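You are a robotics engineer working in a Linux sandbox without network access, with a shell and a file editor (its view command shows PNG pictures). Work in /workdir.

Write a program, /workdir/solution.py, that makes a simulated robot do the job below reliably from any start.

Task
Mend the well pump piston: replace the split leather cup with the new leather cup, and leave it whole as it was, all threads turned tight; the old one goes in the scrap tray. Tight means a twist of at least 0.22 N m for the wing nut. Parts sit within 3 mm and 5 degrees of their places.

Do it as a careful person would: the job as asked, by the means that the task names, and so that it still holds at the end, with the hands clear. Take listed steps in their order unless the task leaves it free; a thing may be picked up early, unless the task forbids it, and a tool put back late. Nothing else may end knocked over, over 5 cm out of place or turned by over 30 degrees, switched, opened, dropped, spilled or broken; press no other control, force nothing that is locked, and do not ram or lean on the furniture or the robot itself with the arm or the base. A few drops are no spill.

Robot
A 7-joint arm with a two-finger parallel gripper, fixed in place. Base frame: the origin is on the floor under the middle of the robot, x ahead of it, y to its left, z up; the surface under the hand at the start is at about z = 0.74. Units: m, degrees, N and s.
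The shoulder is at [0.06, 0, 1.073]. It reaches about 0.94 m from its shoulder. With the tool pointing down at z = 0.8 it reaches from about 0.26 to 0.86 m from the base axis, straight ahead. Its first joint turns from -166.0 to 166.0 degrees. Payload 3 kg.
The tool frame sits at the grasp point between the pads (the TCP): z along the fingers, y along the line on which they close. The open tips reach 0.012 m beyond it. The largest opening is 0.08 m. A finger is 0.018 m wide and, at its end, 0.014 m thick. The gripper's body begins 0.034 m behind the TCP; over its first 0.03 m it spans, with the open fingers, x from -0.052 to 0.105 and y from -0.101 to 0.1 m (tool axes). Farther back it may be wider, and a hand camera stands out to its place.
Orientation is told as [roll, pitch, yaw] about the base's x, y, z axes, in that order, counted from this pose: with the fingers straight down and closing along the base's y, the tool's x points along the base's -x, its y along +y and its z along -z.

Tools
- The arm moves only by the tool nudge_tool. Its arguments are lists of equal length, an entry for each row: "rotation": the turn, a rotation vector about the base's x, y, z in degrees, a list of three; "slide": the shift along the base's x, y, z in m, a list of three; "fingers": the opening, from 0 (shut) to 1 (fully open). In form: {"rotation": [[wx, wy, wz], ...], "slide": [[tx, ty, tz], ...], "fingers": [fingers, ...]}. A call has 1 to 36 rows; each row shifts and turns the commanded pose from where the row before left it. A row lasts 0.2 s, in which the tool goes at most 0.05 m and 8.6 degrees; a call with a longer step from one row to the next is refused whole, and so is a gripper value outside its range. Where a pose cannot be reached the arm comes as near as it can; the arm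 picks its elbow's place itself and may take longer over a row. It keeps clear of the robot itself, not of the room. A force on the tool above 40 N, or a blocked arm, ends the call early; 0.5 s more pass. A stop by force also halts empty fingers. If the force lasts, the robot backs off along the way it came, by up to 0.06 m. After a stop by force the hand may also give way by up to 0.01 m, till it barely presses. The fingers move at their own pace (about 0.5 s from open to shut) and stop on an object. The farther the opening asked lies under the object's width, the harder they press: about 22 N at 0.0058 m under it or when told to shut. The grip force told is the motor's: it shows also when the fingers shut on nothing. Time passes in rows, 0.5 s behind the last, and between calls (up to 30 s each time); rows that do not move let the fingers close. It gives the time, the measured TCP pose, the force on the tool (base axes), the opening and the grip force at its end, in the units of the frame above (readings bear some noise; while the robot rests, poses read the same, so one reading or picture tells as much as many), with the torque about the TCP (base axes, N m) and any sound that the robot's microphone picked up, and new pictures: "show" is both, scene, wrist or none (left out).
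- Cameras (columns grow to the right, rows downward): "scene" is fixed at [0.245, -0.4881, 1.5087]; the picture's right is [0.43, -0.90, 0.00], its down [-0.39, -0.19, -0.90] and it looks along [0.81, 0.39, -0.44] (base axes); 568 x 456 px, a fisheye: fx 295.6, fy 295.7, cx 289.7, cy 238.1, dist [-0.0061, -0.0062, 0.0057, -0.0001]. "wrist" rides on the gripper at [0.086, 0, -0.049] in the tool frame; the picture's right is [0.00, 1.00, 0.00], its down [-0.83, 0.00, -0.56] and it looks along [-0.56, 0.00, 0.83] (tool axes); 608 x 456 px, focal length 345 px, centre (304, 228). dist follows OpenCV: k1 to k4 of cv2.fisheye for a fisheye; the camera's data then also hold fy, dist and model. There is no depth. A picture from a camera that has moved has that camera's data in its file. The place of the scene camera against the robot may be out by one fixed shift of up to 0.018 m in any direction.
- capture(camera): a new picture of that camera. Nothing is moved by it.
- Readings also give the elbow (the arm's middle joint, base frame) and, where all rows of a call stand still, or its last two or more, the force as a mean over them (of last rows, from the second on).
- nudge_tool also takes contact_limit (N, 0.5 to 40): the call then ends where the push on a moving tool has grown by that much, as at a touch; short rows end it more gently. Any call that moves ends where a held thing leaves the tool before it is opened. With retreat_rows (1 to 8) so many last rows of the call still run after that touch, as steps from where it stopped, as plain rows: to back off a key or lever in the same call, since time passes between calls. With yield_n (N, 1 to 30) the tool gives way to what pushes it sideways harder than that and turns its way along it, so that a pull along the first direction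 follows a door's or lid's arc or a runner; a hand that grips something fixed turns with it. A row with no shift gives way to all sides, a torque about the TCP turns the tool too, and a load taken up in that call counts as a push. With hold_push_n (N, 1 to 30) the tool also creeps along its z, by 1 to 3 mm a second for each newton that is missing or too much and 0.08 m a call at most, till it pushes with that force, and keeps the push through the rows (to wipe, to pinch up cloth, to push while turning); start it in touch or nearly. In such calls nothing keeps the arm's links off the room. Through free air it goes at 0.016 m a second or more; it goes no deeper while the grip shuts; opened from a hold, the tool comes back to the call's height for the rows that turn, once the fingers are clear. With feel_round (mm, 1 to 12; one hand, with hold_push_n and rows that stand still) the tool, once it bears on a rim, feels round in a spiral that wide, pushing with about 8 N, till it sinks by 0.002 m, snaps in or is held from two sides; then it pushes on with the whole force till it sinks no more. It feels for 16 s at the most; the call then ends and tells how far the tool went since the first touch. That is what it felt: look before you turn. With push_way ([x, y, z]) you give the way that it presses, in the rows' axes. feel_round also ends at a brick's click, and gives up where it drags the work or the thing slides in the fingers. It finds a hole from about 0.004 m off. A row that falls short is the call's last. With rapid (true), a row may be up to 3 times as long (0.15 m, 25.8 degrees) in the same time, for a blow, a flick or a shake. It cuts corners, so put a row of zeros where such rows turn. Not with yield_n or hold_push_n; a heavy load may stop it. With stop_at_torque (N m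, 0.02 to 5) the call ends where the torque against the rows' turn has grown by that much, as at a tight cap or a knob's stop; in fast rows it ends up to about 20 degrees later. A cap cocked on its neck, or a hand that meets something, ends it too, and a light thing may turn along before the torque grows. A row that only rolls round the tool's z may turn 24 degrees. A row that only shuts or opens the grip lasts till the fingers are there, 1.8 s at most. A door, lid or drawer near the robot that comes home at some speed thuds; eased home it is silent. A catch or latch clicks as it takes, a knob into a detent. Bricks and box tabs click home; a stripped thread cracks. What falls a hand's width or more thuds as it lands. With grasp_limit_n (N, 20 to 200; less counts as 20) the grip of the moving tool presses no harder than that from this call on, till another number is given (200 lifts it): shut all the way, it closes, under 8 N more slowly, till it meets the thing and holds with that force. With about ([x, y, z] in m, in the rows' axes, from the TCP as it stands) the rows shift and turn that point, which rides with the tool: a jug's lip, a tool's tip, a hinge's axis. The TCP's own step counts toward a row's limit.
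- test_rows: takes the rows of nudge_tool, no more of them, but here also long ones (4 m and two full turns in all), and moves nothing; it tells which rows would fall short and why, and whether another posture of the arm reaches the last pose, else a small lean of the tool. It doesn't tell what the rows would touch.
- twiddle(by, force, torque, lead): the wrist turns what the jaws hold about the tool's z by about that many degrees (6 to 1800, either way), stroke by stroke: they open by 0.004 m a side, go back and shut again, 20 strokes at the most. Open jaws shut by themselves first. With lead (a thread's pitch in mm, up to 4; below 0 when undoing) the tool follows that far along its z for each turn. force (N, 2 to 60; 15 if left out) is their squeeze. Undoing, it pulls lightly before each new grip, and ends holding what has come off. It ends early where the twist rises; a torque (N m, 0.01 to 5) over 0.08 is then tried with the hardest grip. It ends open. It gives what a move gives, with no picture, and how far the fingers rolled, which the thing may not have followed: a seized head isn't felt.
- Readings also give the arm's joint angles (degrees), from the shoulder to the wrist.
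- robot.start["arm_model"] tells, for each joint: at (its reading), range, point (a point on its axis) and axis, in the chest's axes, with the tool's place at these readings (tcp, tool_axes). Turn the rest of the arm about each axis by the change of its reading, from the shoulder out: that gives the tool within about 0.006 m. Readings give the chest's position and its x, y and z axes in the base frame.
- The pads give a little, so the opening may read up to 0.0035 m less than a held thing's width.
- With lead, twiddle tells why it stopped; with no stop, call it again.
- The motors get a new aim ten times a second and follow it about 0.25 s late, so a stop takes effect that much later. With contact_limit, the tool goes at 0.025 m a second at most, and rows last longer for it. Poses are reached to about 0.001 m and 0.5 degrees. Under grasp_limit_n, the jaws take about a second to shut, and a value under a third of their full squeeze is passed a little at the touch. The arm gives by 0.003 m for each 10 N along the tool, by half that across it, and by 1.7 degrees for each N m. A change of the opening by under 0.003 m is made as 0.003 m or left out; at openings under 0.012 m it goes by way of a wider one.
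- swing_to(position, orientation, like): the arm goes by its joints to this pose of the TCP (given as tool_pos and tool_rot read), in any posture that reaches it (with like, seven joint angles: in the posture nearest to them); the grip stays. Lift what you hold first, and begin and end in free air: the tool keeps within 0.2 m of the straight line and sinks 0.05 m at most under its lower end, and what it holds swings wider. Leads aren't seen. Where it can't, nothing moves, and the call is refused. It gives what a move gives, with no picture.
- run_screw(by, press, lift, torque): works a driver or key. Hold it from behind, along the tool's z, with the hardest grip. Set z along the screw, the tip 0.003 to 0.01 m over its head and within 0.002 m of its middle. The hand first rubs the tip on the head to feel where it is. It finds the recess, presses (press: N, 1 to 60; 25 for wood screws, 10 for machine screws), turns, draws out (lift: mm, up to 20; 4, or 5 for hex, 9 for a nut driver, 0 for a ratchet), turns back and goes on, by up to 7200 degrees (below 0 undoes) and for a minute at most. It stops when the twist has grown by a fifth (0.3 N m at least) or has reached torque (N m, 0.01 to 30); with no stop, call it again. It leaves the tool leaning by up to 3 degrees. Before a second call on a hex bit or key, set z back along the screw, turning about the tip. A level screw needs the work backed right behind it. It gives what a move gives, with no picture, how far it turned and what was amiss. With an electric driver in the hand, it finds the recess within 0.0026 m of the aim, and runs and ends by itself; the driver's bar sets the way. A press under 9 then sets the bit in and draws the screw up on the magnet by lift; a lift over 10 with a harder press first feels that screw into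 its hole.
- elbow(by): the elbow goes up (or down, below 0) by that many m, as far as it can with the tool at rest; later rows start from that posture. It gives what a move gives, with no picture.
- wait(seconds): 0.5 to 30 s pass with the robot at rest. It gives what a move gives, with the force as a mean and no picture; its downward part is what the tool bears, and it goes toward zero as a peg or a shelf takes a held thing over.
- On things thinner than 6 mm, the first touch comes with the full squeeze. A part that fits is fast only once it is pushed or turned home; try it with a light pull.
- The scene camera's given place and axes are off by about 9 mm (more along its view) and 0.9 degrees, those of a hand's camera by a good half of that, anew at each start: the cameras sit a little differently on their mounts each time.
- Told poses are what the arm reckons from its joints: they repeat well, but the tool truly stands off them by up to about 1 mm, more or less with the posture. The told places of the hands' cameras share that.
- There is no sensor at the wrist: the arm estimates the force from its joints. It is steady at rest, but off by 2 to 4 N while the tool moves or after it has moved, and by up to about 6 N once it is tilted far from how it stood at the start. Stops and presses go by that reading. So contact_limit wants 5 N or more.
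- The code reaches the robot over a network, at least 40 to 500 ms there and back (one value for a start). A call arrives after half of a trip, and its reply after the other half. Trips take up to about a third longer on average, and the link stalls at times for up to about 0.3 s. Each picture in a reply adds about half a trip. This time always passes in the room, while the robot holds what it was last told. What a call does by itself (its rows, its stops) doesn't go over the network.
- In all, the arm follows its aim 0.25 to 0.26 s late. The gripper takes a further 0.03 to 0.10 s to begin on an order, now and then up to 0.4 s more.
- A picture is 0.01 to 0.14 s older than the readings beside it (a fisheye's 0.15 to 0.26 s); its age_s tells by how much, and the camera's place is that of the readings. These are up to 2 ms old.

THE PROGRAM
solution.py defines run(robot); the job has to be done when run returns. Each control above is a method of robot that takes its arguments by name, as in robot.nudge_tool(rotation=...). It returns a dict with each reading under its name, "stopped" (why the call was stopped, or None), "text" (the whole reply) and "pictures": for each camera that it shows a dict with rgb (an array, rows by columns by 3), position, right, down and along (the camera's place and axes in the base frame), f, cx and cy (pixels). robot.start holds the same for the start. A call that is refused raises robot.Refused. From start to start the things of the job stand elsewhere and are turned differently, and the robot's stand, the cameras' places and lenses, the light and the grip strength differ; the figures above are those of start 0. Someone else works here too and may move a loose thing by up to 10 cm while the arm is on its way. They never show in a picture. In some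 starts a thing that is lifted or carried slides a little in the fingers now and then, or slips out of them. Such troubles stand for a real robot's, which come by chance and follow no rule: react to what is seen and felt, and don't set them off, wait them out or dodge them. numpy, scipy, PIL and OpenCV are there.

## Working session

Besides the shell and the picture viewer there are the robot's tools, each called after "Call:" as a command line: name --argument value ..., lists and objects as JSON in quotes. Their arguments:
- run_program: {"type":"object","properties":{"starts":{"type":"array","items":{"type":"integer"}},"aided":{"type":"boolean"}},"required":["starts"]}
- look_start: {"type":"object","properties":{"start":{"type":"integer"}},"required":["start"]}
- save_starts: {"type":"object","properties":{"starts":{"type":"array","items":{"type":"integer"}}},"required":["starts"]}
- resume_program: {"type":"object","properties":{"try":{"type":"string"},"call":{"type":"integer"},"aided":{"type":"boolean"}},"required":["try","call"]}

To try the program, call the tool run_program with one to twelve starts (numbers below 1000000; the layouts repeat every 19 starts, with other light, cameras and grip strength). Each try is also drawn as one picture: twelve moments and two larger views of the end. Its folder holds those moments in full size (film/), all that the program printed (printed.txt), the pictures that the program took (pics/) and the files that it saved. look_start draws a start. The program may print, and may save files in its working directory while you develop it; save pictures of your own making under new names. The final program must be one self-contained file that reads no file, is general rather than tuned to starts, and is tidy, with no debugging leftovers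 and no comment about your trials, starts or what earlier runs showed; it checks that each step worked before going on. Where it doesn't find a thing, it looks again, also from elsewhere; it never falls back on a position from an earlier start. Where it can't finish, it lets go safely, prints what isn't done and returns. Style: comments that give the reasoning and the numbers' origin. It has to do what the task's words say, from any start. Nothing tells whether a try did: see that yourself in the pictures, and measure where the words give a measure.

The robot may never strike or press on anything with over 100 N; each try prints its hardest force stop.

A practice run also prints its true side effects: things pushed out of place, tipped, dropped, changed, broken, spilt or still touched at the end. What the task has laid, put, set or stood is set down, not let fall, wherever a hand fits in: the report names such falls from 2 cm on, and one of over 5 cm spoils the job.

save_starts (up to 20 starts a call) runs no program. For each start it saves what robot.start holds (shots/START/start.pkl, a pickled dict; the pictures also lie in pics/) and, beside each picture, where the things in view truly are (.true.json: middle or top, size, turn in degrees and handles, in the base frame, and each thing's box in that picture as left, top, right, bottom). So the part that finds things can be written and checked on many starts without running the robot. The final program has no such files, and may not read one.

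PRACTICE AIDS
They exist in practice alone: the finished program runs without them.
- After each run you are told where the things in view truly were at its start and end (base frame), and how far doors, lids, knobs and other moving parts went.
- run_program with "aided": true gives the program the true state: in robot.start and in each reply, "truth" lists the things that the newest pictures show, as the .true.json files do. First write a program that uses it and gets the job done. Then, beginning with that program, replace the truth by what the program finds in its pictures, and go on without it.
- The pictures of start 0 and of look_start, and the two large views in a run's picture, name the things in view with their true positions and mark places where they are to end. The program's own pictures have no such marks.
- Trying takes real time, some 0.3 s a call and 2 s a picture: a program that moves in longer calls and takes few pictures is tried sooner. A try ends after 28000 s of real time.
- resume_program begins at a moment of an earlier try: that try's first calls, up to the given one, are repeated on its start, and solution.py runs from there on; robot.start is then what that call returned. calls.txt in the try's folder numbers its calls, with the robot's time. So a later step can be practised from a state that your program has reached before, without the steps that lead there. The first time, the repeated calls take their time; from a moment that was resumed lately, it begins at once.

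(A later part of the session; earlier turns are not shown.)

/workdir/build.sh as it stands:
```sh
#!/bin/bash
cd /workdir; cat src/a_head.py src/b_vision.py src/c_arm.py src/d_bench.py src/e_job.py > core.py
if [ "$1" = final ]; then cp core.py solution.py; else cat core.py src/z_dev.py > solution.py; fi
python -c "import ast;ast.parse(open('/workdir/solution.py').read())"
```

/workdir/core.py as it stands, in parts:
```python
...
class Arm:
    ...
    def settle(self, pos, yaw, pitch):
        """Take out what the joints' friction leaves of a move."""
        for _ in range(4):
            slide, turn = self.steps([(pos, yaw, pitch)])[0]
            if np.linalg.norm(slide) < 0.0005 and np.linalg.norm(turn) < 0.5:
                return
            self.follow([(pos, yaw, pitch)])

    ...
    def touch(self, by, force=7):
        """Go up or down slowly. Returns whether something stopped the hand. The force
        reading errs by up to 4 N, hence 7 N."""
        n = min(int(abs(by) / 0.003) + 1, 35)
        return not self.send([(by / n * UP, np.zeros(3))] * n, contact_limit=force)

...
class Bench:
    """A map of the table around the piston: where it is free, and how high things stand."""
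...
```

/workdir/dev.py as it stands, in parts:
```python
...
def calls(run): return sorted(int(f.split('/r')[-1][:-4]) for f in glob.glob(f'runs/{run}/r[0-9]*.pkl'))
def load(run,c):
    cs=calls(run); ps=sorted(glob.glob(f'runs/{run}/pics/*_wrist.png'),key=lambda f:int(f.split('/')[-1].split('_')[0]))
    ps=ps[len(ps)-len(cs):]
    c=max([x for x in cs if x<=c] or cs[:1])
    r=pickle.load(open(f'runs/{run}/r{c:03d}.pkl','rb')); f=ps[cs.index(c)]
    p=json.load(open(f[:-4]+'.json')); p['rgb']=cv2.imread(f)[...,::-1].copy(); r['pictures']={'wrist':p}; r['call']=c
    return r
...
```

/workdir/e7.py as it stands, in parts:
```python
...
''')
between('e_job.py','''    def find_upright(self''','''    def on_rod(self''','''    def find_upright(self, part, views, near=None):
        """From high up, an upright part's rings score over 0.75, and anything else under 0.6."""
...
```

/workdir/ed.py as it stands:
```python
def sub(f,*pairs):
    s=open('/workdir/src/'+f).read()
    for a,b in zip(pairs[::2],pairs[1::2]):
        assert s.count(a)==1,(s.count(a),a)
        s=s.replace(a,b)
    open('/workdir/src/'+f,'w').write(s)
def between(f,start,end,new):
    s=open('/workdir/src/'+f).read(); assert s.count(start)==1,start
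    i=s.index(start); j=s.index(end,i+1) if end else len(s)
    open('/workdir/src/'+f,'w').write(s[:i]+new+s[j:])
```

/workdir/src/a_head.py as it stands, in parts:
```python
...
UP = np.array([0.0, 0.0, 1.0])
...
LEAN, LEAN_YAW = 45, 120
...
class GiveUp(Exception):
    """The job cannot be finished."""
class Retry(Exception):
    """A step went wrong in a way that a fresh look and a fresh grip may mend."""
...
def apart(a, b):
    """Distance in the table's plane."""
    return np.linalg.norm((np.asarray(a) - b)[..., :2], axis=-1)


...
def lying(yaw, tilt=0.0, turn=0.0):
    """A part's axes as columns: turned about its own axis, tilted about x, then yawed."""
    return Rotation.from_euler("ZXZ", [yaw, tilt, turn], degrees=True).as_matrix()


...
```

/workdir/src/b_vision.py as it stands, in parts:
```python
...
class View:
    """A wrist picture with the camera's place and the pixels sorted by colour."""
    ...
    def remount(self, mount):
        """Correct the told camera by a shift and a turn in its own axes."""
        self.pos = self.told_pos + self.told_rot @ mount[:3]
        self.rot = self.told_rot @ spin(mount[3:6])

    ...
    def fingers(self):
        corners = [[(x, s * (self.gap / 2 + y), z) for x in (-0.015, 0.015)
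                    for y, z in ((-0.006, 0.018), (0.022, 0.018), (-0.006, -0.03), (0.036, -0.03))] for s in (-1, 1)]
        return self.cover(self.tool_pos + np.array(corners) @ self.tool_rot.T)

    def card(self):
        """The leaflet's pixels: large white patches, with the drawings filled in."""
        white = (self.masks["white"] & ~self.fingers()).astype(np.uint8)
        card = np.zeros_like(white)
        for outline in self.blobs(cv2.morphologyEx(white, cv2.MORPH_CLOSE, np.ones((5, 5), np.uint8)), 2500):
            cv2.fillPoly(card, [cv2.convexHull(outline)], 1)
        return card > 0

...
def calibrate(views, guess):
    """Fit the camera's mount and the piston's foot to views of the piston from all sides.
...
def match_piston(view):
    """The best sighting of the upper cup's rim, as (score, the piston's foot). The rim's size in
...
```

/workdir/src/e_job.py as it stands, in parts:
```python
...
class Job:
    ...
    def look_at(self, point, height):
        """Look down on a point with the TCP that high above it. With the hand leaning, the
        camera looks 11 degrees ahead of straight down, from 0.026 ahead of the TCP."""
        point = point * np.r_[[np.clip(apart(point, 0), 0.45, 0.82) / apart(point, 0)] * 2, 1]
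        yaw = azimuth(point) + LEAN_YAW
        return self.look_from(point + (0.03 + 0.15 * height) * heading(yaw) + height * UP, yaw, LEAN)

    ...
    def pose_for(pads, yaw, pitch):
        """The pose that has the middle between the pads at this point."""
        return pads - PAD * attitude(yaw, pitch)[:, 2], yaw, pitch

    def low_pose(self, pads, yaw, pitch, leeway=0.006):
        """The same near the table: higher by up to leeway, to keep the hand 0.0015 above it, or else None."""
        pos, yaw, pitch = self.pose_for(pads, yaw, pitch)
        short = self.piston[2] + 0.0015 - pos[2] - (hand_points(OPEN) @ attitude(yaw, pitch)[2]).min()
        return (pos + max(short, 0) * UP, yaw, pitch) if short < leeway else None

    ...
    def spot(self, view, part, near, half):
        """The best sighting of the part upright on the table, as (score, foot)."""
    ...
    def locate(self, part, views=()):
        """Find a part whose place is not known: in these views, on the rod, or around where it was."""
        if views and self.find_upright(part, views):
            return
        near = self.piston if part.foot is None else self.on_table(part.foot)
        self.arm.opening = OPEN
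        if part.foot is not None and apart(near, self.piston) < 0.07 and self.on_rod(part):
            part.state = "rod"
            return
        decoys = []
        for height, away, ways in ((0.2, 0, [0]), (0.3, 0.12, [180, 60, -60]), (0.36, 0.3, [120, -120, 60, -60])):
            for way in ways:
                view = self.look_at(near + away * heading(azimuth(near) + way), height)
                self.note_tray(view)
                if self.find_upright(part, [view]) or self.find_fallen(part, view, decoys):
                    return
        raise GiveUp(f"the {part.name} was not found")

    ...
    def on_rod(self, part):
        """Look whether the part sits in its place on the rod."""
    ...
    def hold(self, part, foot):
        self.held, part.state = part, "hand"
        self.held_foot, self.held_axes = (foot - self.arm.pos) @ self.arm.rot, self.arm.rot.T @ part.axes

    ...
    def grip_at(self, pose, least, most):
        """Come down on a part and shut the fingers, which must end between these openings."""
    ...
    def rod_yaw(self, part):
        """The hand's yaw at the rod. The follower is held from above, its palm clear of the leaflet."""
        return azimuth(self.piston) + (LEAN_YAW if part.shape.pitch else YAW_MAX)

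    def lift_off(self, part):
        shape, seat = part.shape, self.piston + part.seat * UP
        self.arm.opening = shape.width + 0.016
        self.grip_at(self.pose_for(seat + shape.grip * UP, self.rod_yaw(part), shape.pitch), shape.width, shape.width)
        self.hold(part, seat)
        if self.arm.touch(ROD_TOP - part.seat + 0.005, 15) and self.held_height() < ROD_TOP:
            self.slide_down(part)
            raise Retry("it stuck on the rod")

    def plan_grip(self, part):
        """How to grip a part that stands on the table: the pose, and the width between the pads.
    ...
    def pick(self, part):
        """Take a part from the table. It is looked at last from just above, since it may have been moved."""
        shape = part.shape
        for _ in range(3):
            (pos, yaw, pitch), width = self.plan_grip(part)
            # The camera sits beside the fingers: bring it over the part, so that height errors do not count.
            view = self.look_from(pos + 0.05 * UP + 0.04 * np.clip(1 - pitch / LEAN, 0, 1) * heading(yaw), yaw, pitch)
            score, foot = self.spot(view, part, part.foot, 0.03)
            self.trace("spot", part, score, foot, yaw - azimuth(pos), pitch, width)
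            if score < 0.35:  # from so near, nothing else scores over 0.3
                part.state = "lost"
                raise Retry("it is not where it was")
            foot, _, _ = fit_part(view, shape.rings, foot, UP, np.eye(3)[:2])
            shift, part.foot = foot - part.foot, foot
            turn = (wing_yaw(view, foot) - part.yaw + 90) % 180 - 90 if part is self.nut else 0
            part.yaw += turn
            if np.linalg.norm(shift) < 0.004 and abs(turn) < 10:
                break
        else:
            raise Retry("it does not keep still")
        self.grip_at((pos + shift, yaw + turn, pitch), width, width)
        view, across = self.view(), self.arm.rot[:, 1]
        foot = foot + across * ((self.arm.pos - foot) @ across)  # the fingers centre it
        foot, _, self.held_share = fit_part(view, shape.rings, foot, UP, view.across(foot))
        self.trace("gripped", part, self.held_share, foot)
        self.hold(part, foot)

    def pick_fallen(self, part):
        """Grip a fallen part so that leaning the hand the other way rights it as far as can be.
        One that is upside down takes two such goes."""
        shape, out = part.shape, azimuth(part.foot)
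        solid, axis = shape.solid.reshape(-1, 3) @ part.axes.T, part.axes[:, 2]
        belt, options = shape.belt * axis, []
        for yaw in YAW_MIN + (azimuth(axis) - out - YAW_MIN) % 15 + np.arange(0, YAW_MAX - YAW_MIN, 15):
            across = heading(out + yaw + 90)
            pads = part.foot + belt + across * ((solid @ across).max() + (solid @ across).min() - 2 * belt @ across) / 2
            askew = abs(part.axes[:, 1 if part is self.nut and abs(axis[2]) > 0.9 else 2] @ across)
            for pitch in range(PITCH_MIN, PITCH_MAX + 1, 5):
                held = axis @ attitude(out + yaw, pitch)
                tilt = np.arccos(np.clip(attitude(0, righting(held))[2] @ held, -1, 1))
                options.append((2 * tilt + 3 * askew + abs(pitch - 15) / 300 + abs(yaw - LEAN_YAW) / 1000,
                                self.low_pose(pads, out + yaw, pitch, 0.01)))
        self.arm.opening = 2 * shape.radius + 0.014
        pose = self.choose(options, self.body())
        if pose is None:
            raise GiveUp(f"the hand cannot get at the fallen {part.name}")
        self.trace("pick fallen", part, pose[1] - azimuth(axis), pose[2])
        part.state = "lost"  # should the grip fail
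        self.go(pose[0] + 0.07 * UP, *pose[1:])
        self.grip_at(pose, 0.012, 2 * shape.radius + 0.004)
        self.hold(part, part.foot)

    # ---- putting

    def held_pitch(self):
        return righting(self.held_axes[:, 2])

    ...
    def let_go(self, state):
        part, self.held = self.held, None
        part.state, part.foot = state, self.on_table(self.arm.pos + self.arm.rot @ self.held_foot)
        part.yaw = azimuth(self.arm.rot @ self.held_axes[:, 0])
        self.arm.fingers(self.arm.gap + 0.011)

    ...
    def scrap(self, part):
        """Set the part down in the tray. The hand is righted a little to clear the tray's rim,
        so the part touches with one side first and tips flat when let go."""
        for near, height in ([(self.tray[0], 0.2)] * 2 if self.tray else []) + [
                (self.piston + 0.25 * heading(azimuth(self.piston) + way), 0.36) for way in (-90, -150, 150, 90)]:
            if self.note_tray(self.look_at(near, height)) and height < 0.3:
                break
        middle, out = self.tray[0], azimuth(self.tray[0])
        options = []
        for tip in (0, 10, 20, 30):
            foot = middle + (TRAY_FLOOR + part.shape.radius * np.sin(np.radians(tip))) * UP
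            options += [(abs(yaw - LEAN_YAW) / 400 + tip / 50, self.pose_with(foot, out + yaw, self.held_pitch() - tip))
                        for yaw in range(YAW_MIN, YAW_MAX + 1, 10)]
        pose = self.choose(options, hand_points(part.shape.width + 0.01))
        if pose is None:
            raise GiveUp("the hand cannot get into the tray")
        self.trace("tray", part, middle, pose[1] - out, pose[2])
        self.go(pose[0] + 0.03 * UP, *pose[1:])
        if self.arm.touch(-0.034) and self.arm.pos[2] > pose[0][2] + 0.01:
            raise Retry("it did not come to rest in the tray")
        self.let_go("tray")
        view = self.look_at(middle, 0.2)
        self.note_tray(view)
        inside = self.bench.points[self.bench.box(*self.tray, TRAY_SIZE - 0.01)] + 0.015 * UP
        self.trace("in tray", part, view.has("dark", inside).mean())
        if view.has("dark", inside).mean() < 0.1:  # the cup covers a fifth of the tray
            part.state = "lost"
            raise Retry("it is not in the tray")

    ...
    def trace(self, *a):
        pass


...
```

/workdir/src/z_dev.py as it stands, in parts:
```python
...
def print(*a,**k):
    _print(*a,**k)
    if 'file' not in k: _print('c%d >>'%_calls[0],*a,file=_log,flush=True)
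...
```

View /workdir/a.png

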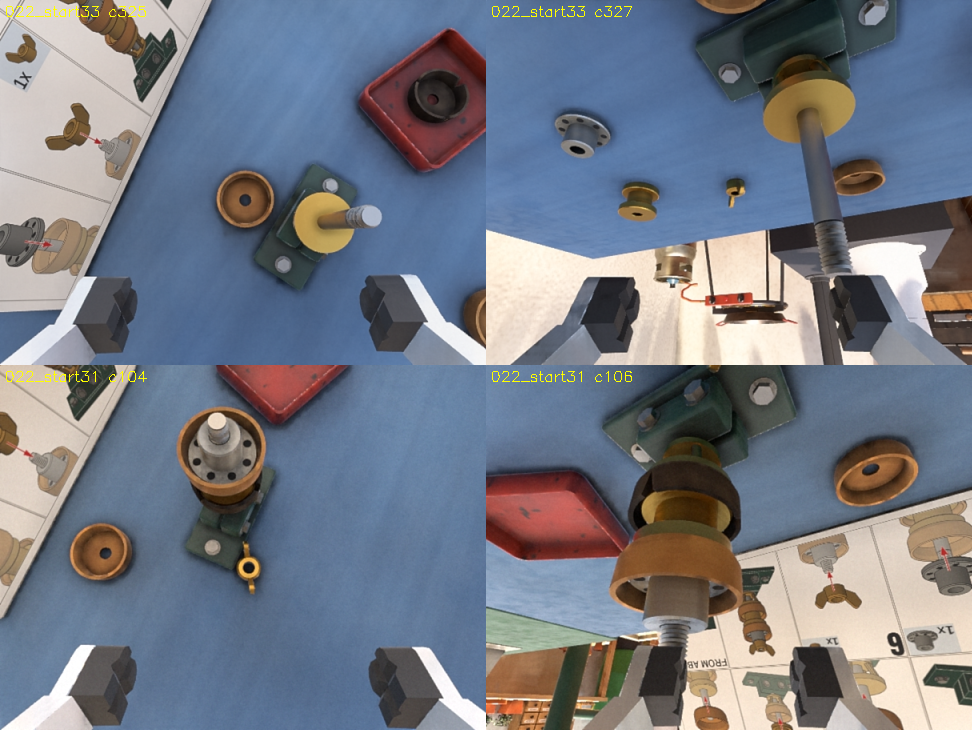

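```bash
cd /workdir; grep -n "new cup" runs/022_start33/log.txt | head -4 | cut -c1-170; echo; cut -c1-200 runs/022_start30/log.txt | tail -22; echo; cut -c1-200 runs/022_start35/log.txt | tail -12
```

```text
1:c9 t39 found new cup 0.8239 [0.7112, 0.0432, 0.7408]  TRUE [0.645, 0.03, 0.859] tilt 0 yaw -90.0
19:c139 t323 found new cup 0.6553 [0.7112, 0.0432, 0.7408]  TRUE [0.645, 0.03, 0.859] tilt 0 yaw -90.0
26:c156 t367 found new cup 0 None  TRUE [0.645, 0.03, 0.859] tilt 0 yaw -90.0
32:c173 t404 found new cup 0 None  TRUE [0.645, 0.03, 0.859] tilt 0 yaw -90.0

c160 t408 found spacer 0 None  TRUE [0.376, 0.648, 0.758] tilt 0 yaw -20.0
c160 t408 found new cup 0.7836 [0.4801, 0.2342, 0.7398]  TRUE [0.48, 0.233, 0.749] tilt 0 yaw 153.0
c163 t419 found split cup 0.275 [0.612, 0.3834, 0.7398]  TRUE [0.577, 0.406, 0.819] tilt 0 yaw -41.0
c163 t419 fallen split cup 0.3017 [0.5505, 0.4332, 0.7671] 56.45 -99.08  TRUE [0.577, 0.406, 0.819] tilt 0 yaw -41.0
c164 t419 pick fallen split cup 0 60  TRUE [0.577, 0.406, 0.819] tilt 0 yaw -41.0
c172 >> scrap the split cup: it has to be stood up first; trying again
c174 STOP stopped in row 2: the force on the tool passed its limit at 47 N (the readings are from after the stop); the commanded pose is now the measured one [0.5464, 0.4348, 0.7712]
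c175 STOP stopped in row 3: the force on the tool passed its limit at 44 N (the readings are from after the stop); the commanded pose is now the measured one [0.5467, 0.4344, 0.7721]
c175 >> scrap the split cup: the arm was stopped on its way; trying again
c177 STOP stopped in row 2: the force on the tool passed its limit at 44 N (the readings are from after the stop); the commanded pose is now the measured one [0.5465, 0.4345, 0.7728]
c178 STOP stopped in row 3: the force on the tool passed its limit at 46 N (the readings are from after the stop); the commanded pose is now the measured one [0.5466, 0.4344, 0.7741]
c178 >> scrap the split cup: the arm was stopped on its way; trying again
c180 STOP stopped in row 2: the force on the tool passed its limit at 41 N (the readings are from after the stop); the commanded pose is now the measured one [0.5466, 0.4343, 0.7746]
c181 STOP stopped in row 3: the force on the tool passed its limit at 44 N (the readings are from after the stop); the commanded pose is now the measured one [0.5457, 0.4335, 0.7791]
c181 SLIDE split cup [-3.4 -0.7  1.7] tilt 0 -> 0 z 0.779 gap 0.024 ['show']
c181 >> scrap the split cup: it slipped out of the fingers; trying again
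c183 t451 on_rod split cup 0.7097  TRUE [0.577, 0.406, 0.819] tilt 0 yaw -41.0
c201 >> Not finished: the hand cannot get into the tray. Still to do: scrap the split cup, fit the new cup, fit the spacer, fit the upper cup, fit the follower, fit the wing nut
c203 SLIDE split cup [-0.4 -0.  -0.4] tilt 0 -> 55 z 0.778 gap 0.0559 ['show']
c204 t504 parked split cup 0.0159 0.0063 -10.08  TRUE [0.364, 0.284, 0.767] tilt 55 yaw -48.0
c206 SLIDE split cup [-7.9 -0.9 19.7] tilt 55 -> 0 z 0.774 gap 0.068 ['show']
c207 SLIDE split cup [ 50.6   1.8 281.6] tilt 0 -> 0 z 1.060 gap 0.068 ['show']

c121 t317 parked wing nut -0.0002 0.0001 -0.1  TRUE [0.715, 0.2, 0.753] tilt 0 yaw 136.0
c135 t345 parked follower -0.0003 0 0  TRUE [0.596, 0.179, 0.753] tilt 0 yaw -131.0
c143 INJECT upper cup step 2 d 0.025
c143 SLIDE upper cup [-55.4 -31.1 140.6] tilt 0 -> 140 z 0.911 gap 0.0 ['show']
c143 >> take off the upper cup: it slipped out of the fingers; trying again
c145 t370 found upper cup 0.2385 [0.8385, -0.0193, 0.7407]  TRUE [0.653, 0.028, 0.749] tilt 0 yaw 22.0
c145 t370 found wing nut 0 None  TRUE [0.715, 0.2, 0.753] tilt 0 yaw 136.0
c145 t370 found follower 0 None  TRUE [0.596, 0.179, 0.753] tilt 0 yaw -131.0
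c145 t370 found new cup 0.8288 [0.6533, 0.0294, 0.7407]  TRUE [0.653, 0.028, 0.749] tilt 0 yaw 22.0
c148 t379 found upper cup 0.2652 [0.7771, -0.0743, 0.7407]  TRUE [0.78, -0.073, 0.765] tilt 140 yaw 148.0
c148 t379 fallen upper cup 0.8014 [0.7805, -0.0714, 0.7658] 139.4 164.4  TRUE [0.78, -0.073, 0.765] tilt 140 yaw 148.0
c148 >> Not finished: the hand cannot get at the fallen upper cup. Still to do: take off the upper cup, take off the spacer, scrap the split cup, fit the new cup, fit the spacer, fit the upper cup, fi
```

```bash
cd /workdir; grep -h " fallen " runs/02[0-2]_*/log.txt | grep -v "pick fallen\|>>" | cut -c1-150; python dev.py 3 0.6 022_start30:160,161,162,163 022_start35:146,148
```

```text
c124 t327 fallen follower 0.3781 [0.5538, 0.5679, 0.7601] 109.2 5.316  TRUE [0.554, 0.57, 0.757] tilt 117 yaw 22.0
c122 t316 fallen wing nut 0.8111 [0.4338, 0.514, 0.7533] 90.12 -82.39  TRUE [0.435, 0.514, 0.752] tilt 90 yaw -81.0
c129 t364 fallen follower 0.3208 [0.5151, 0.4016, 0.7599] 16.77 -166  TRUE [0.51, 0.321, 0.753] tilt 180 yaw 4.0
c132 t379 fallen follower 0.8269 [0.5086, 0.3217, 0.7742] 5.269 -151.7  TRUE [0.51, 0.321, 0.753] tilt 180 yaw 4.0
c147 t427 fallen follower 0.7714 [0.3833, 0.2346, 0.7589] 116.3 -124.5  TRUE [0.384, 0.234, 0.757] tilt 117 yaw -66.0
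c297 t770 fallen wing nut 0.7986 [0.3906, -0.2245, 0.7505] 127.4 165.2  TRUE [0.391, -0.226, 0.75] tilt 127 yaw -15.0
c162 t407 fallen spacer 0.0585 [0.6518, 0.2412, 0.7665] 23.9 -63.81  TRUE [0.654, 0.229, 0.763] tilt 90 yaw -80.0
c172 t447 fallen spacer 0.3355 [0.2916, 0.0954, 0.789] 111.4 -5.324  TRUE [0.654, 0.229, 0.763] tilt 90 yaw -80.0
c176 t465 fallen spacer 0.326 [0.2827, 0.1322, 0.7887] 70.07 161.2  TRUE [0.654, 0.229, 0.763] tilt 90 yaw -80.0
c186 t504 fallen spacer 0.9353 [0.3009, -0.1663, 0.7894] 114.8 8.962  TRUE [0.654, 0.229, 0.763] tilt 90 yaw -80.0
c209 t582 fallen spacer 0.9354 [0.3009, -0.1681, 0.7895] 115.4 76.05  TRUE [0.654, 0.229, 0.763] tilt 90 yaw -80.0
c222 t617 fallen spacer 0.9664 [0.2094, -0.3274, 0.7901] 132 51.03  TRUE [0.654, 0.229, 0.763] tilt 90 yaw -80.0
c237 t654 fallen spacer 0.9537 [0.1884, -0.3201, 0.7902] 127.3 -43.75  TRUE [0.654, 0.229, 0.763] tilt 90 yaw -80.0
c250 t698 fallen spacer 0.9497 [0.1873, -0.333, 0.7901] 48.9 -105.1  TRUE [0.654, 0.229, 0.763] tilt 90 yaw -80.0
c267 t742 fallen spacer 0.9578 [0.2904, -0.2566, 0.7898] 118.8 -32.22  TRUE [0.654, 0.229, 0.763] tilt 90 yaw -80.0
c282 t780 fallen spacer 0.9628 [0.2828, -0.261, 0.7901] 128.9 -73.07  TRUE [0.654, 0.229, 0.763] tilt 90 yaw -80.0
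c295 t825 fallen spacer 0.9783 [0.188, -0.4894, 0.7901] 49.95 7.452  TRUE [0.654, 0.229, 0.763] tilt 90 yaw -80.0
c307 t870 fallen spacer 0.8687 [0.3891, -0.6146, 0.7901] 124.5 31.87  TRUE [0.654, 0.229, 0.763] tilt 90 yaw -80.0
c320 t904 fallen spacer 0.7788 [0.3687, -0.6242, 0.7901] 53.04 -171.4  TRUE [0.654, 0.229, 0.763] tilt 90 yaw -80.0
c163 t419 fallen split cup 0.3017 [0.5505, 0.4332, 0.7671] 56.45 -99.08  TRUE [0.577, 0.406, 0.819] tilt 0 yaw -41.0
c141 t384 fallen upper cup 0.951 [0.5594, -0.3611, 0.7495] 178.8 108.5  TRUE [0.56, -0.361, 0.749] tilt 180 yaw -60.0
c251 t684 fallen upper cup 0.9476 [0.5395, -0.2999, 0.7491] 179.7 56.2  TRUE [0.54, -0.3, 0.749] tilt 180 yaw 89.0
c142 t332 fallen wing nut 0.7151 [0.5421, 0.127, 0.7538] 178.2 -42.71  TRUE [0.542, 0.127, 0.753] tilt 180 yaw 137.0
c159 t376 fallen wing nut 0.804 [0.4792, 0.1597, 0.754] 87.56 -132.4  TRUE [0.48, 0.159, 0.752] tilt 90 yaw -131.0
c176 t414 fallen wing nut 0.8632 [0.5513, 0.163, 0.7531] 86.36 -59.81  TRUE [0.552, 0.163, 0.752] tilt 90 yaw -60.0
c267 t611 fallen split cup 0.9303 [0.6996, -0.0423, 0.7498] 0.1758 -170.7  TRUE [0.7, -0.043, 0.749] tilt 0 yaw 22.0
c295 t676 fallen split cup 0.8686 [0.6412, 0.2779, 0.7519] 4.742 135.3  TRUE [0.641, 0.278, 0.752] tilt 7 yaw 25.0
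c127 t360 fallen follower 0.5519 [0.5266, 0.3038, 0.7591] 110 1.407  TRUE [0.527, 0.307, 0.757] tilt 117 yaw -84.0
c207 t575 fallen new cup 0.9606 [0.551, 0.5382, 0.7576] 20.31 -131.9  TRUE [0.551, 0.538, 0.756] tilt 16 yaw -54.0
c148 t379 fallen upper cup 0.8014 [0.7805, -0.0714, 0.7658] 139.4 164.4  TRUE [0.78, -0.073, 0.765] tilt 140 yaw 148.0
```

View /workdir/a.png

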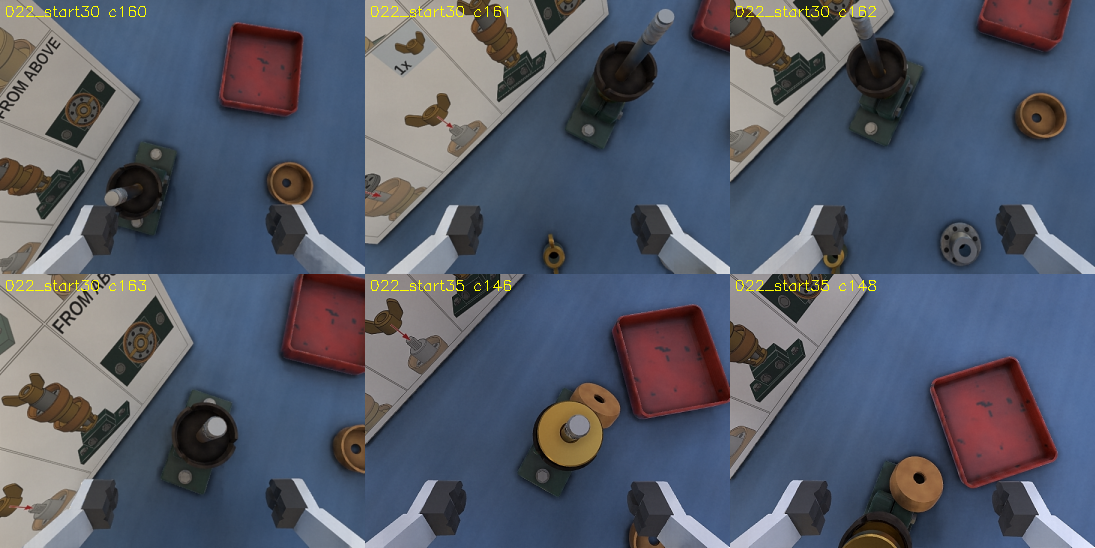

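```bash
cd /workdir; cat > e1.py <<'EOF'
from ed import *
sub('e_job.py',
'''        if part.foot is not None and apart(near, self.piston) < 0.07 and self.on_rod(part):
            part.state = "rod"
            return
''','''        if part.foot is not None and self.on_rod(part):
            part.state, part.yaw = "rod", part.yaw
            return
''',
'''            if score < 0.35:  # from so near, nothing else scores over 0.3
                part.state = "lost"
                raise Retry("it is not where it was")
''','''            if score < 0.35:  # from so near, nothing else scores over 0.3: it is moved or out of sight
                view = self.look_at(part.foot, 0.16)
                score, foot = self.spot(view, part, part.foot, 0.12)
                self.trace("spot high", part, score, foot)
                if score < 0.65:
                    part.state = "lost"
                    raise Retry("it is not where it was")
''',
'''        for _ in range(3):
            (pos, yaw, pitch), width = self.plan_grip(part)''','''        for _ in range(4):
            (pos, yaw, pitch), width = self.plan_grip(part)''',
'''                options.append((2 * tilt + 3 * askew + abs(pitch - 15) / 300 + abs(yaw - LEAN_YAW) / 1000,
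                                self.low_pose(pads, out + yaw, pitch, 0.01)))
''','''                cost = 2 * tilt + 3 * askew + abs(pitch - 15) / 300 + abs(yaw - LEAN_YAW) / 1000
                options += [(cost + 500 * lift, self.low_pose(pads + lift * UP, out + yaw, pitch, 0.01 - lift))
                            for lift in (0, 0.01)]
''',
'''        self.grip_at(pose, 0.012, 2 * shape.radius + 0.004)
        self.hold(part, part.foot)
''','''        self.grip_at(pose, 0.012, 2 * shape.radius + 0.004)
        if self.arm.touch(0.012, 12):
            self.blocked.append(pose)
            self.arm.fingers(2 * shape.radius + 0.014)
            raise Retry("what the fingers hold is not loose")
        self.hold(part, part.foot + 0.012 * UP)
''')
EOF
python e1.py; grep -n "part.yaw = \|, part.yaw" src/e_job.py
```

```text
257:            part.state, part.yaw = "rod", part.yaw
275:            part.state, part.foot, part.yaw = "table", foot, wing_yaw(view, foot)
384:            yaws = [(abs(skew) / 40, part.yaw - out + turn + skew)
476:        part.yaw = azimuth(self.arm.rot @ self.held_axes[:, 0])
```

```bash
cd /workdir; cat > e1.py <<'EOF'
from ed import *
sub('e_job.py',
'''            part.state, part.yaw = "rod", part.yaw
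''','''            part.state = "rod"
''',
'''        if self.arm.touch(0.012, 12):
            self.blocked.append(pose)
            self.arm.fingers(2 * shape.radius + 0.014)
            raise Retry("what the fingers hold is not loose")
        self.hold(part, part.foot + 0.012 * UP)
''','''        self.hold(part, part.foot)
        if self.arm.touch(0.012, 12):
            self.blocked.append(pose)
            self.let_go("lost")
            raise Retry("what the fingers hold is not loose")
''',
'''        self.grip_at(self.pose_for(seat + shape.grip * UP, self.rod_yaw(part), shape.pitch), shape.width, shape.width)
        self.hold(part, seat)
''','''        self.grip_at(self.pose_for(seat + shape.grip * UP, self.rod_yaw(part), shape.pitch), shape.width, shape.width)
        part.axes = lying(0)
        self.hold(part, seat)
''',
'''            raise GiveUp("the hand cannot get into the tray")''','''            raise Retry("the hand cannot get it into the tray")''')
EOF
python e1.py; ./build.sh
```

```text
(no output)
```

Call:
run_program --starts '[33,10,38,39,40,41,51,42,46,47,48,52]' --aided true

```text
start 33: the program ran to its end; ended at 1032 s after 431 calls; force stops 0; side effects: none; picture: runs/023_start33/film.png
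truly, at the start (base frame, m): leather cup middle [0.712, 0.043, 0.749], turned -130.0 degrees; brass spacer middle [0.645, 0.03, 0.832], turned -90.0 degrees; leather cup middle [0.645, 0.03, 0.859], turned -90.0 degrees; piston follower middle [0.645, 0.03, 0.867], turned -90.0 degrees; wing nut middle [0.645, 0.03, 0.893], turned -90.0 degrees; split leather cup middle [0.645, 0.03, 0.819], turned -90.0 degrees; scrap tray top [0.597, -0.159, 0.744], turned -110.0 degrees; scrap tray middle [0.597, -0.159, 0.752], turned -110.0 degrees
truly, at the end (base frame, m): leather cup middle [0.645, 0.03, 0.819], turned -131.0 degrees; brass spacer middle [0.645, 0.03, 0.832], turned -94.0 degrees; leather cup middle [0.645, 0.03, 0.859], turned -89.0 degrees; piston follower middle [0.645, 0.03, 0.867], turned -17.0 degrees; wing nut middle [0.645, 0.03, 0.893], turned -29.0 degrees; split leather cup middle [0.597, -0.161, 0.753], turned -81.0 degrees; scrap tray top [0.597, -0.159, 0.744], turned -110.0 degrees; scrap tray middle [0.597, -0.159, 0.752], turned -110.0 degrees; leaflet middle [0.937, 0.042, 0.873], turned -78.0 degrees
fit the new cup: it has to be brought out first; trying again
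fit the follower: it slipped out of the fingers; trying again
fit the follower: it slipped out of the fingers; trying again
fit the follower: it has to be stood up first; trying again
fit the follower: it has to be stood up first; trying again
fit the follower: it slipped out of the fingers; trying again
Done: the new cup is in, the wing nut is tight and the split cup is in the tray.

start 10: the program did not end by itself; ended at 42 s after 10 calls; force stops 0; side effects: none; picture: runs/023_start10/film.png
truly, at the start (base frame, m): leather cup middle [0.472, 0.418, 0.749], turned 142.0 degrees; brass spacer middle [0.576, 0.407, 0.832], turned -45.0 degrees; leather cup middle [0.576, 0.407, 0.859], turned -45.0 degrees; piston follower middle [0.576, 0.407, 0.867], turned -45.0 degrees; wing nut middle [0.576, 0.407, 0.893], turned -45.0 degrees; split leather cup middle [0.576, 0.407, 0.819], turned -45.0 degrees; scrap tray top [0.794, 0.233, 0.744], turned -38.0 degrees
truly, at the end (base frame, m): leather cup middle [0.472, 0.418, 0.749], turned 142.0 degrees; brass spacer middle [0.576, 0.407, 0.832], turned -45.0 degrees; leather cup middle [0.576, 0.407, 0.859], turned -45.0 degrees; piston follower middle [0.576, 0.407, 0.867], turned -45.0 degrees; wing nut middle [0.576, 0.407, 0.893], turned -45.0 degrees; split leather cup middle [0.576, 0.407, 0.819], turned -45.0 degrees; scrap tray top [0.794, 0.233, 0.744], turned -38.0 degrees; leaflet middle [0.808, 0.561, 0.873], turned -49.0 degrees; scrap tray middle [0.794, 0.233, 0.752], turned -38.0 degrees

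start 38: the program ran to its end; ended at 854 s after 349 calls; force stops 0; side effects: none; picture: runs/023_start38/film.png
truly, at the start (base frame, m): leather cup middle [0.34, 0.348, 0.749], turned -173.0 degrees; brass spacer middle [0.541, 0.371, 0.832], turned -45.0 degrees; leather cup middle [0.541, 0.371, 0.859], turned -45.0 degrees; piston follower middle [0.541, 0.371, 0.867], turned -45.0 degrees; wing nut middle [0.541, 0.371, 0.893], turned -45.0 degrees; split leather cup middle [0.541, 0.371, 0.819], turned -45.0 degrees; scrap tray top [0.805, 0.196, 0.744], turned -56.0 degrees
truly, at the end (base frame, m): leather cup middle [0.541, 0.371, 0.819], turned 175.0 degrees; brass spacer middle [0.541, 0.372, 0.832], turned -41.0 degrees; leather cup middle [0.541, 0.372, 0.859], turned -45.0 degrees; piston follower middle [0.541, 0.371, 0.867], turned -41.0 degrees; wing nut middle [0.541, 0.371, 0.893], turned 2.0 degrees; split leather cup middle [0.807, 0.196, 0.753], turned -16.0 degrees; scrap tray top [0.805, 0.196, 0.744], turned -56.0 degrees; leaflet middle [0.708, 0.536, 0.873], turned -47.0 degrees; scrap tray middle [0.805, 0.196, 0.752], turned -56.0 degrees
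Done: the new cup is in, the wing nut is tight and the split cup is in the tray.

start 39: the program did not end by itself; ended at 41 s after 9 calls; force stops 0; side effects: none; picture: runs/023_start39/film.png
truly, at the start (base frame, m): leather cup middle [0.842, 0.093, 0.749], turned -116.0 degrees; brass spacer middle [0.745, 0.03, 0.832], turned -90.0 degrees; leather cup middle [0.745, 0.03, 0.859], turned -90.0 degrees; piston follower middle [0.745, 0.03, 0.867], turned -90.0 degrees; wing nut middle [0.745, 0.03, 0.893], turned -90.0 degrees; split leather cup middle [0.745, 0.03, 0.819], turned -90.0 degrees; scrap tray top [0.784, -0.27, 0.744], turned -115.0 degrees
truly, at the end (base frame, m): leather cup middle [0.842, 0.093, 0.749], turned -116.0 degrees; brass spacer middle [0.745, 0.03, 0.832], turned -90.0 degrees; leather cup middle [0.745, 0.03, 0.859], turned -90.0 degrees; piston follower middle [0.745, 0.03, 0.867], turned -90.0 degrees; wing nut middle [0.745, 0.03, 0.893], turned -90.0 degrees; split leather cup middle [0.745, 0.03, 0.819], turned -90.0 degrees; scrap tray top [0.784, -0.27, 0.744], turned -115.0 degrees; leaflet middle [1.033, 0.017, 0.873], turned -86.0 degrees; scrap tray middle [0.784, -0.27, 0.752], turned -115.0 degrees

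start 40: the program ran to its end; ended at 980 s after 370 calls; force stops 0; side effects: none; picture: runs/023_start40/film.png
truly, at the start (base frame, m): leather cup middle [0.619, 0.302, 0.749], turned 143.0 degrees; brass spacer middle [0.541, 0.371, 0.832], turned -45.0 degrees; leather cup middle [0.541, 0.371, 0.859], turned -45.0 degrees; piston follower middle [0.541, 0.371, 0.867], turned -45.0 degrees; wing nut middle [0.541, 0.371, 0.893], turned -45.0 degrees; split leather cup middle [0.541, 0.371, 0.819], turned -45.0 degrees; scrap tray top [0.716, 0.167, 0.744], turned -29.0 degrees
truly, at the end (base frame, m): leather cup middle [0.541, 0.371, 0.819], turned -49.0 degrees; brass spacer middle [0.541, 0.371, 0.832], turned -42.0 degrees; leather cup middle [0.541, 0.372, 0.859], turned -56.0 degrees; piston follower middle [0.541, 0.371, 0.867], turned -31.0 degrees; wing nut middle [0.541, 0.371, 0.893], turned 0.0 degrees; leaflet middle [0.695, 0.624, 0.873], turned -53.0 degrees
take off the upper cup: it slipped out of the fingers; trying again
fit the follower: it slipped out of the fingers; trying again
Done: the new cup is in, the wing nut is tight and the split cup is in the tray.

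start 41: the program ran to its end; ended at 919 s after 344 calls; force stops 0; side effects: none; picture: runs/023_start41/film.png
truly, at the start (base frame, m): leather cup middle [0.476, 0.528, 0.749], turned -122.0 degrees; brass spacer middle [0.47, 0.442, 0.832], turned -45.0 degrees; leather cup middle [0.47, 0.442, 0.859], turned -45.0 degrees; piston follower middle [0.47, 0.442, 0.867], turned -45.0 degrees; wing nut middle [0.47, 0.442, 0.893], turned -45.0 degrees; split leather cup middle [0.47, 0.442, 0.819], turned -45.0 degrees; scrap tray top [0.592, 0.201, 0.744], turned -54.0 degrees
truly, at the end (base frame, m): leather cup middle [0.47, 0.442, 0.819], turned -7.0 degrees; brass spacer middle [0.471, 0.442, 0.832], turned -45.0 degrees; leather cup middle [0.47, 0.441, 0.859], turned -55.0 degrees; piston follower middle [0.471, 0.441, 0.867], turned -45.0 degrees; wing nut middle [0.47, 0.442, 0.893], turned 14.0 degrees; leaflet middle [0.64, 0.643, 0.873], turned -40.0 degrees
fit the new cup: it has to be brought out first; trying again
Done: the new cup is in, the wing nut is tight and the split cup is in the tray.

start 51: the program ran to its end; ended at 888 s after 356 calls; force stops 0; side effects: none; picture: runs/023_start51/film.png
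truly, at the start (base frame, m): leather cup middle [0.493, -0.431, 0.749], turned -89.0 degrees; brass spacer middle [0.442, -0.4, 0.832], turned -135.0 degrees; leather cup middle [0.442, -0.4, 0.859], turned -135.0 degrees; piston follower middle [0.442, -0.4, 0.867], turned -135.0 degrees; wing nut middle [0.442, -0.4, 0.893], turned -135.0 degrees; split leather cup middle [0.442, -0.4, 0.819], turned -135.0 degrees; scrap tray top [0.275, -0.462, 0.744], turned -99.0 degrees
truly, at the end (base frame, m): leather cup middle [0.442, -0.4, 0.819], turned 51.0 degrees; brass spacer middle [0.441, -0.4, 0.832], turned -147.0 degrees; leather cup middle [0.443, -0.399, 0.859], turned -135.0 degrees; piston follower middle [0.442, -0.4, 0.867], turned -135.0 degrees; wing nut middle [0.442, -0.4, 0.893], turned -65.0 degrees; split leather cup middle [0.275, -0.463, 0.753], turned 178.0 degrees; scrap tray top [0.275, -0.463, 0.744], turned -99.0 degrees; leaflet middle [0.647, -0.57, 0.873], turned -144.0 degrees; scrap tray middle [0.275, -0.463, 0.752], turned -99.0 degrees
fit the new cup: it has to be brought out first; trying again
Done: the new cup is in, the wing nut is tight and the split cup is in the tray.

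start 42: the program ran to its end; ended at 908 s after 340 calls; force stops 0; side effects: none; picture: runs/023_start42/film.png
truly, at the start (base frame, m): leather cup middle [0.758, 0.097, 0.749], turned 136.0 degrees; brass spacer middle [0.745, -0.02, 0.832], turned -90.0 degrees; leather cup middle [0.745, -0.02, 0.859], turned -90.0 degrees; piston follower middle [0.745, -0.02, 0.867], turned -90.0 degrees; wing nut middle [0.745, -0.02, 0.893], turned -90.0 degrees; split leather cup middle [0.745, -0.02, 0.819], turned -90.0 degrees; scrap tray top [0.814, -0.335, 0.744], turned -106.0 degrees
truly, at the end (base frame, m): leather cup middle [0.745, -0.02, 0.819], turned 128.0 degrees; brass spacer middle [0.745, -0.02, 0.832], turned -90.0 degrees; leather cup middle [0.745, -0.02, 0.859], turned -90.0 degrees; piston follower middle [0.745, -0.02, 0.867], turned -90.0 degrees; wing nut middle [0.745, -0.02, 0.893], turned -29.0 degrees; split leather cup middle [0.816, -0.336, 0.753], turned -70.0 degrees; scrap tray top [0.814, -0.335, 0.744], turned -106.0 degrees; leaflet middle [0.992, 0.095, 0.873], turned -100.0 degrees
Done: the new cup is in, the wing nut is tight and the split cup is in the tray.

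start 46: the program ran to its end; ended at 955 s after 341 calls; force stops 0; side effects: none; picture: runs/023_start46/film.png
truly, at the start (base frame, m): leather cup middle [-0.003, 0.682, 0.749], turned 165.0 degrees; leather cup middle [0.12, 0.595, 0.859], turned 0.0 degrees; piston follower middle [0.12, 0.595, 0.867], turned 0.0 degrees; wing nut middle [0.12, 0.595, 0.893], turned 0.0 degrees; split leather cup middle [0.12, 0.595, 0.819], turned 0.0 degrees; scrap tray top [0.352, 0.599, 0.744], turned 4.0 degrees
truly, at the end (base frame, m): leather cup middle [0.12, 0.595, 0.819], turned 153.0 degrees; brass spacer middle [0.12, 0.595, 0.832], turned 5.0 degrees; leather cup middle [0.119, 0.595, 0.859], turned -10.0 degrees; piston follower middle [0.12, 0.595, 0.867], turned 2.0 degrees; wing nut middle [0.12, 0.595, 0.893], turned 49.0 degrees; split leather cup middle [0.358, 0.597, 0.753], turned -70.0 degrees; scrap tray top [0.352, 0.599, 0.744], turned 4.0 degrees; scrap tray middle [0.352, 0.599, 0.752], turned 4.0 degrees; leaflet middle [0.194, 0.906, 0.873], turned 7.0 degrees
Done: the new cup is in, the wing nut is tight and the split cup is in the tray.

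start 47: the program ran to its end; ended at 883 s after 327 calls; force stops 0; side effects: none; picture: runs/023_start47/film.png
truly, at the start (base frame, m): leather cup middle [0.546, 0.556, 0.749], turned -162.0 degrees; brass spacer middle [0.647, 0.477, 0.832], turned -45.0 degrees; leather cup middle [0.647, 0.477, 0.859], turned -45.0 degrees; piston follower middle [0.647, 0.477, 0.867], turned -45.0 degrees; wing nut middle [0.647, 0.477, 0.893], turned -45.0 degrees; split leather cup middle [0.647, 0.477, 0.819], turned -45.0 degrees; scrap tray top [0.832, 0.264, 0.744], turned -48.0 degrees
truly, at the end (base frame, m): leather cup middle [0.648, 0.478, 0.819], turned -171.0 degrees; brass spacer middle [0.647, 0.477, 0.832], turned -45.0 degrees; leather cup middle [0.647, 0.478, 0.859], turned -46.0 degrees; piston follower middle [0.647, 0.477, 0.867], turned -44.0 degrees; wing nut middle [0.647, 0.477, 0.893], turned 2.0 degrees; leaflet middle [0.861, 0.587, 0.873], turned -44.0 degrees
Done: the new cup is in, the wing nut is tight and the split cup is in the tray.

start 48: the program ran to its end; ended at 799 s after 322 calls; force stops 0; side effects: none; picture: runs/023_start48/film.png
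truly, at the start (base frame, m): leather cup middle [0.472, 0.418, 0.749], turned 142.0 degrees; brass spacer middle [0.576, 0.406, 0.832], turned -45.0 degrees; leather cup middle [0.576, 0.406, 0.859], turned -45.0 degrees; piston follower middle [0.576, 0.406, 0.867], turned -45.0 degrees; wing nut middle [0.576, 0.406, 0.893], turned -45.0 degrees; split leather cup middle [0.576, 0.406, 0.819], turned -45.0 degrees; scrap tray top [0.794, 0.233, 0.744], turned -38.0 degrees
truly, at the end (base frame, m): leather cup middle [0.577, 0.407, 0.819], turned 135.0 degrees; brass spacer middle [0.576, 0.407, 0.832], turned -42.0 degrees; leather cup middle [0.576, 0.407, 0.859], turned -45.0 degrees; piston follower middle [0.577, 0.407, 0.867], turned -41.0 degrees; wing nut middle [0.576, 0.406, 0.893], turned 2.0 degrees; leaflet middle [0.808, 0.561, 0.873], turned -49.0 degrees
Done: the new cup is in, the wing nut is tight and the split cup is in the tray.

start 52: the program ran to its end; ended at 1031 s after 375 calls; force stops 0; side effects: none; picture: runs/023_start52/film.png
truly, at the start (base frame, m): leather cup middle [0.712, 0.043, 0.749], turned -130.0 degrees; brass spacer middle [0.645, 0.03, 0.832], turned -90.0 degrees; leather cup middle [0.645, 0.03, 0.859], turned -90.0 degrees; piston follower middle [0.645, 0.03, 0.867], turned -90.0 degrees; wing nut middle [0.645, 0.03, 0.893], turned -90.0 degrees; split leather cup middle [0.645, 0.03, 0.819], turned -90.0 degrees; scrap tray top [0.597, -0.159, 0.744], turned -110.0 degrees
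truly, at the end (base frame, m): leather cup middle [0.645, 0.03, 0.819], turned -141.0 degrees; brass spacer middle [0.646, 0.03, 0.832], turned -90.0 degrees; leather cup middle [0.645, 0.03, 0.859], turned -90.0 degrees; piston follower middle [0.645, 0.03, 0.867], turned -90.0 degrees; wing nut middle [0.645, 0.03, 0.893], turned -25.0 degrees; split leather cup middle [0.597, -0.16, 0.753], turned -88.0 degrees; scrap tray top [0.597, -0.159, 0.744], turned -110.0 degrees; scrap tray middle [0.597, -0.159, 0.752], turned -110.0 degrees; leaflet middle [0.937, 0.042, 0.873], turned -78.0 degrees
fit the new cup: it has to be brought out first; trying again
fit the wing nut: it slid in the fingers; trying again
fit the wing nut: it slid in the fingers; trying again
Done: the new cup is in, the wing nut is tight and the split cup is in the tray.
```

```bash
cd /workdir; for s in 10 39; do ls runs/023_start$s; cat runs/023_start$s/printed.txt; cat runs/023_start$s/log.txt; tail -3 runs/023_start$s/calls.txt | cut -c1-300; done; free -m; nproc; cat /sys/fs/cgroup/memory.max /sys/fs/cgroup/memory.events 2>/dev/null; df -h /workdir
```

```text
calls.txt
film
film.png
log.txt
pics
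printed.txt
r002.pkl
r003.pkl
r004.pkl
r005.pkl
r006.pkl
r007.pkl
r008.pkl
r009.pkl
r010.pkl
solution.py
8 33.6 s nudge_tool
9 37.8 s nudge_tool
10 42.1 s nudge_tool
calls.txt
film
film.png
log.txt
pics
printed.txt
r001.pkl
r002.pkl
r003.pkl
r004.pkl
r005.pkl
r006.pkl
r007.pkl
r008.pkl
r009.pkl
solution.py
7 32.2 s nudge_tool
8 36.4 s nudge_tool
9 40.8 s nudge_tool
               total        used        free      shared  buff/cache   available
Mem:            3984         347        3541          13         323        3637
Swap:              0           0           0
2
Filesystem      Size  Used Avail Use% Mounted on
/dev/vda        252G  3.3G   78G   4% /
```

```bash
cd /workdir; dmesg 2>/dev/null | grep -i -E "oom|killed" | tail -5; cat > t15.py <<'EOF'
import resource,time,sys
from dev import *; from core import *
def rss(tag):
    global t0
    print(tag,resource.getrusage(resource.RUSAGE_SELF).ru_maxrss//1024,'MB %.1fs'%(time.process_time()-t0)); t0=time.process_time()
t0=time.process_time(); rss('start')
run=sys.argv[1]
rs=[load(run,c) for c in calls(run)[:9]]; views=[View(r,np.zeros(6)) for r in rs]; rss('views')
sc,g=match_piston(views[0]); rss('match')
M,P,e=calibrate(views[-6:],g); rss('cal')
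class R: start=rs[-1]
j=Job(R); j.mount,j.piston=M,P
for v in views: v.remount(M); v.masks['card']=v.card()
j.bench=Bench(P,views); rss('bench')
j.trace=lambda *a:print(a[2:])
j.locate(j.new,views); rss('locate')
EOF
python t15.py 023_start10
```

```text
start 89 MB 0.0s
views 172 MB 0.2s
match 227 MB 0.7s
cal 227 MB 7.1s
bench 227 MB 0.9s
(np.float32(0.8193033), array([0.47191703, 0.41756042, 0.73929632]))
locate 566 MB 6.0s
```

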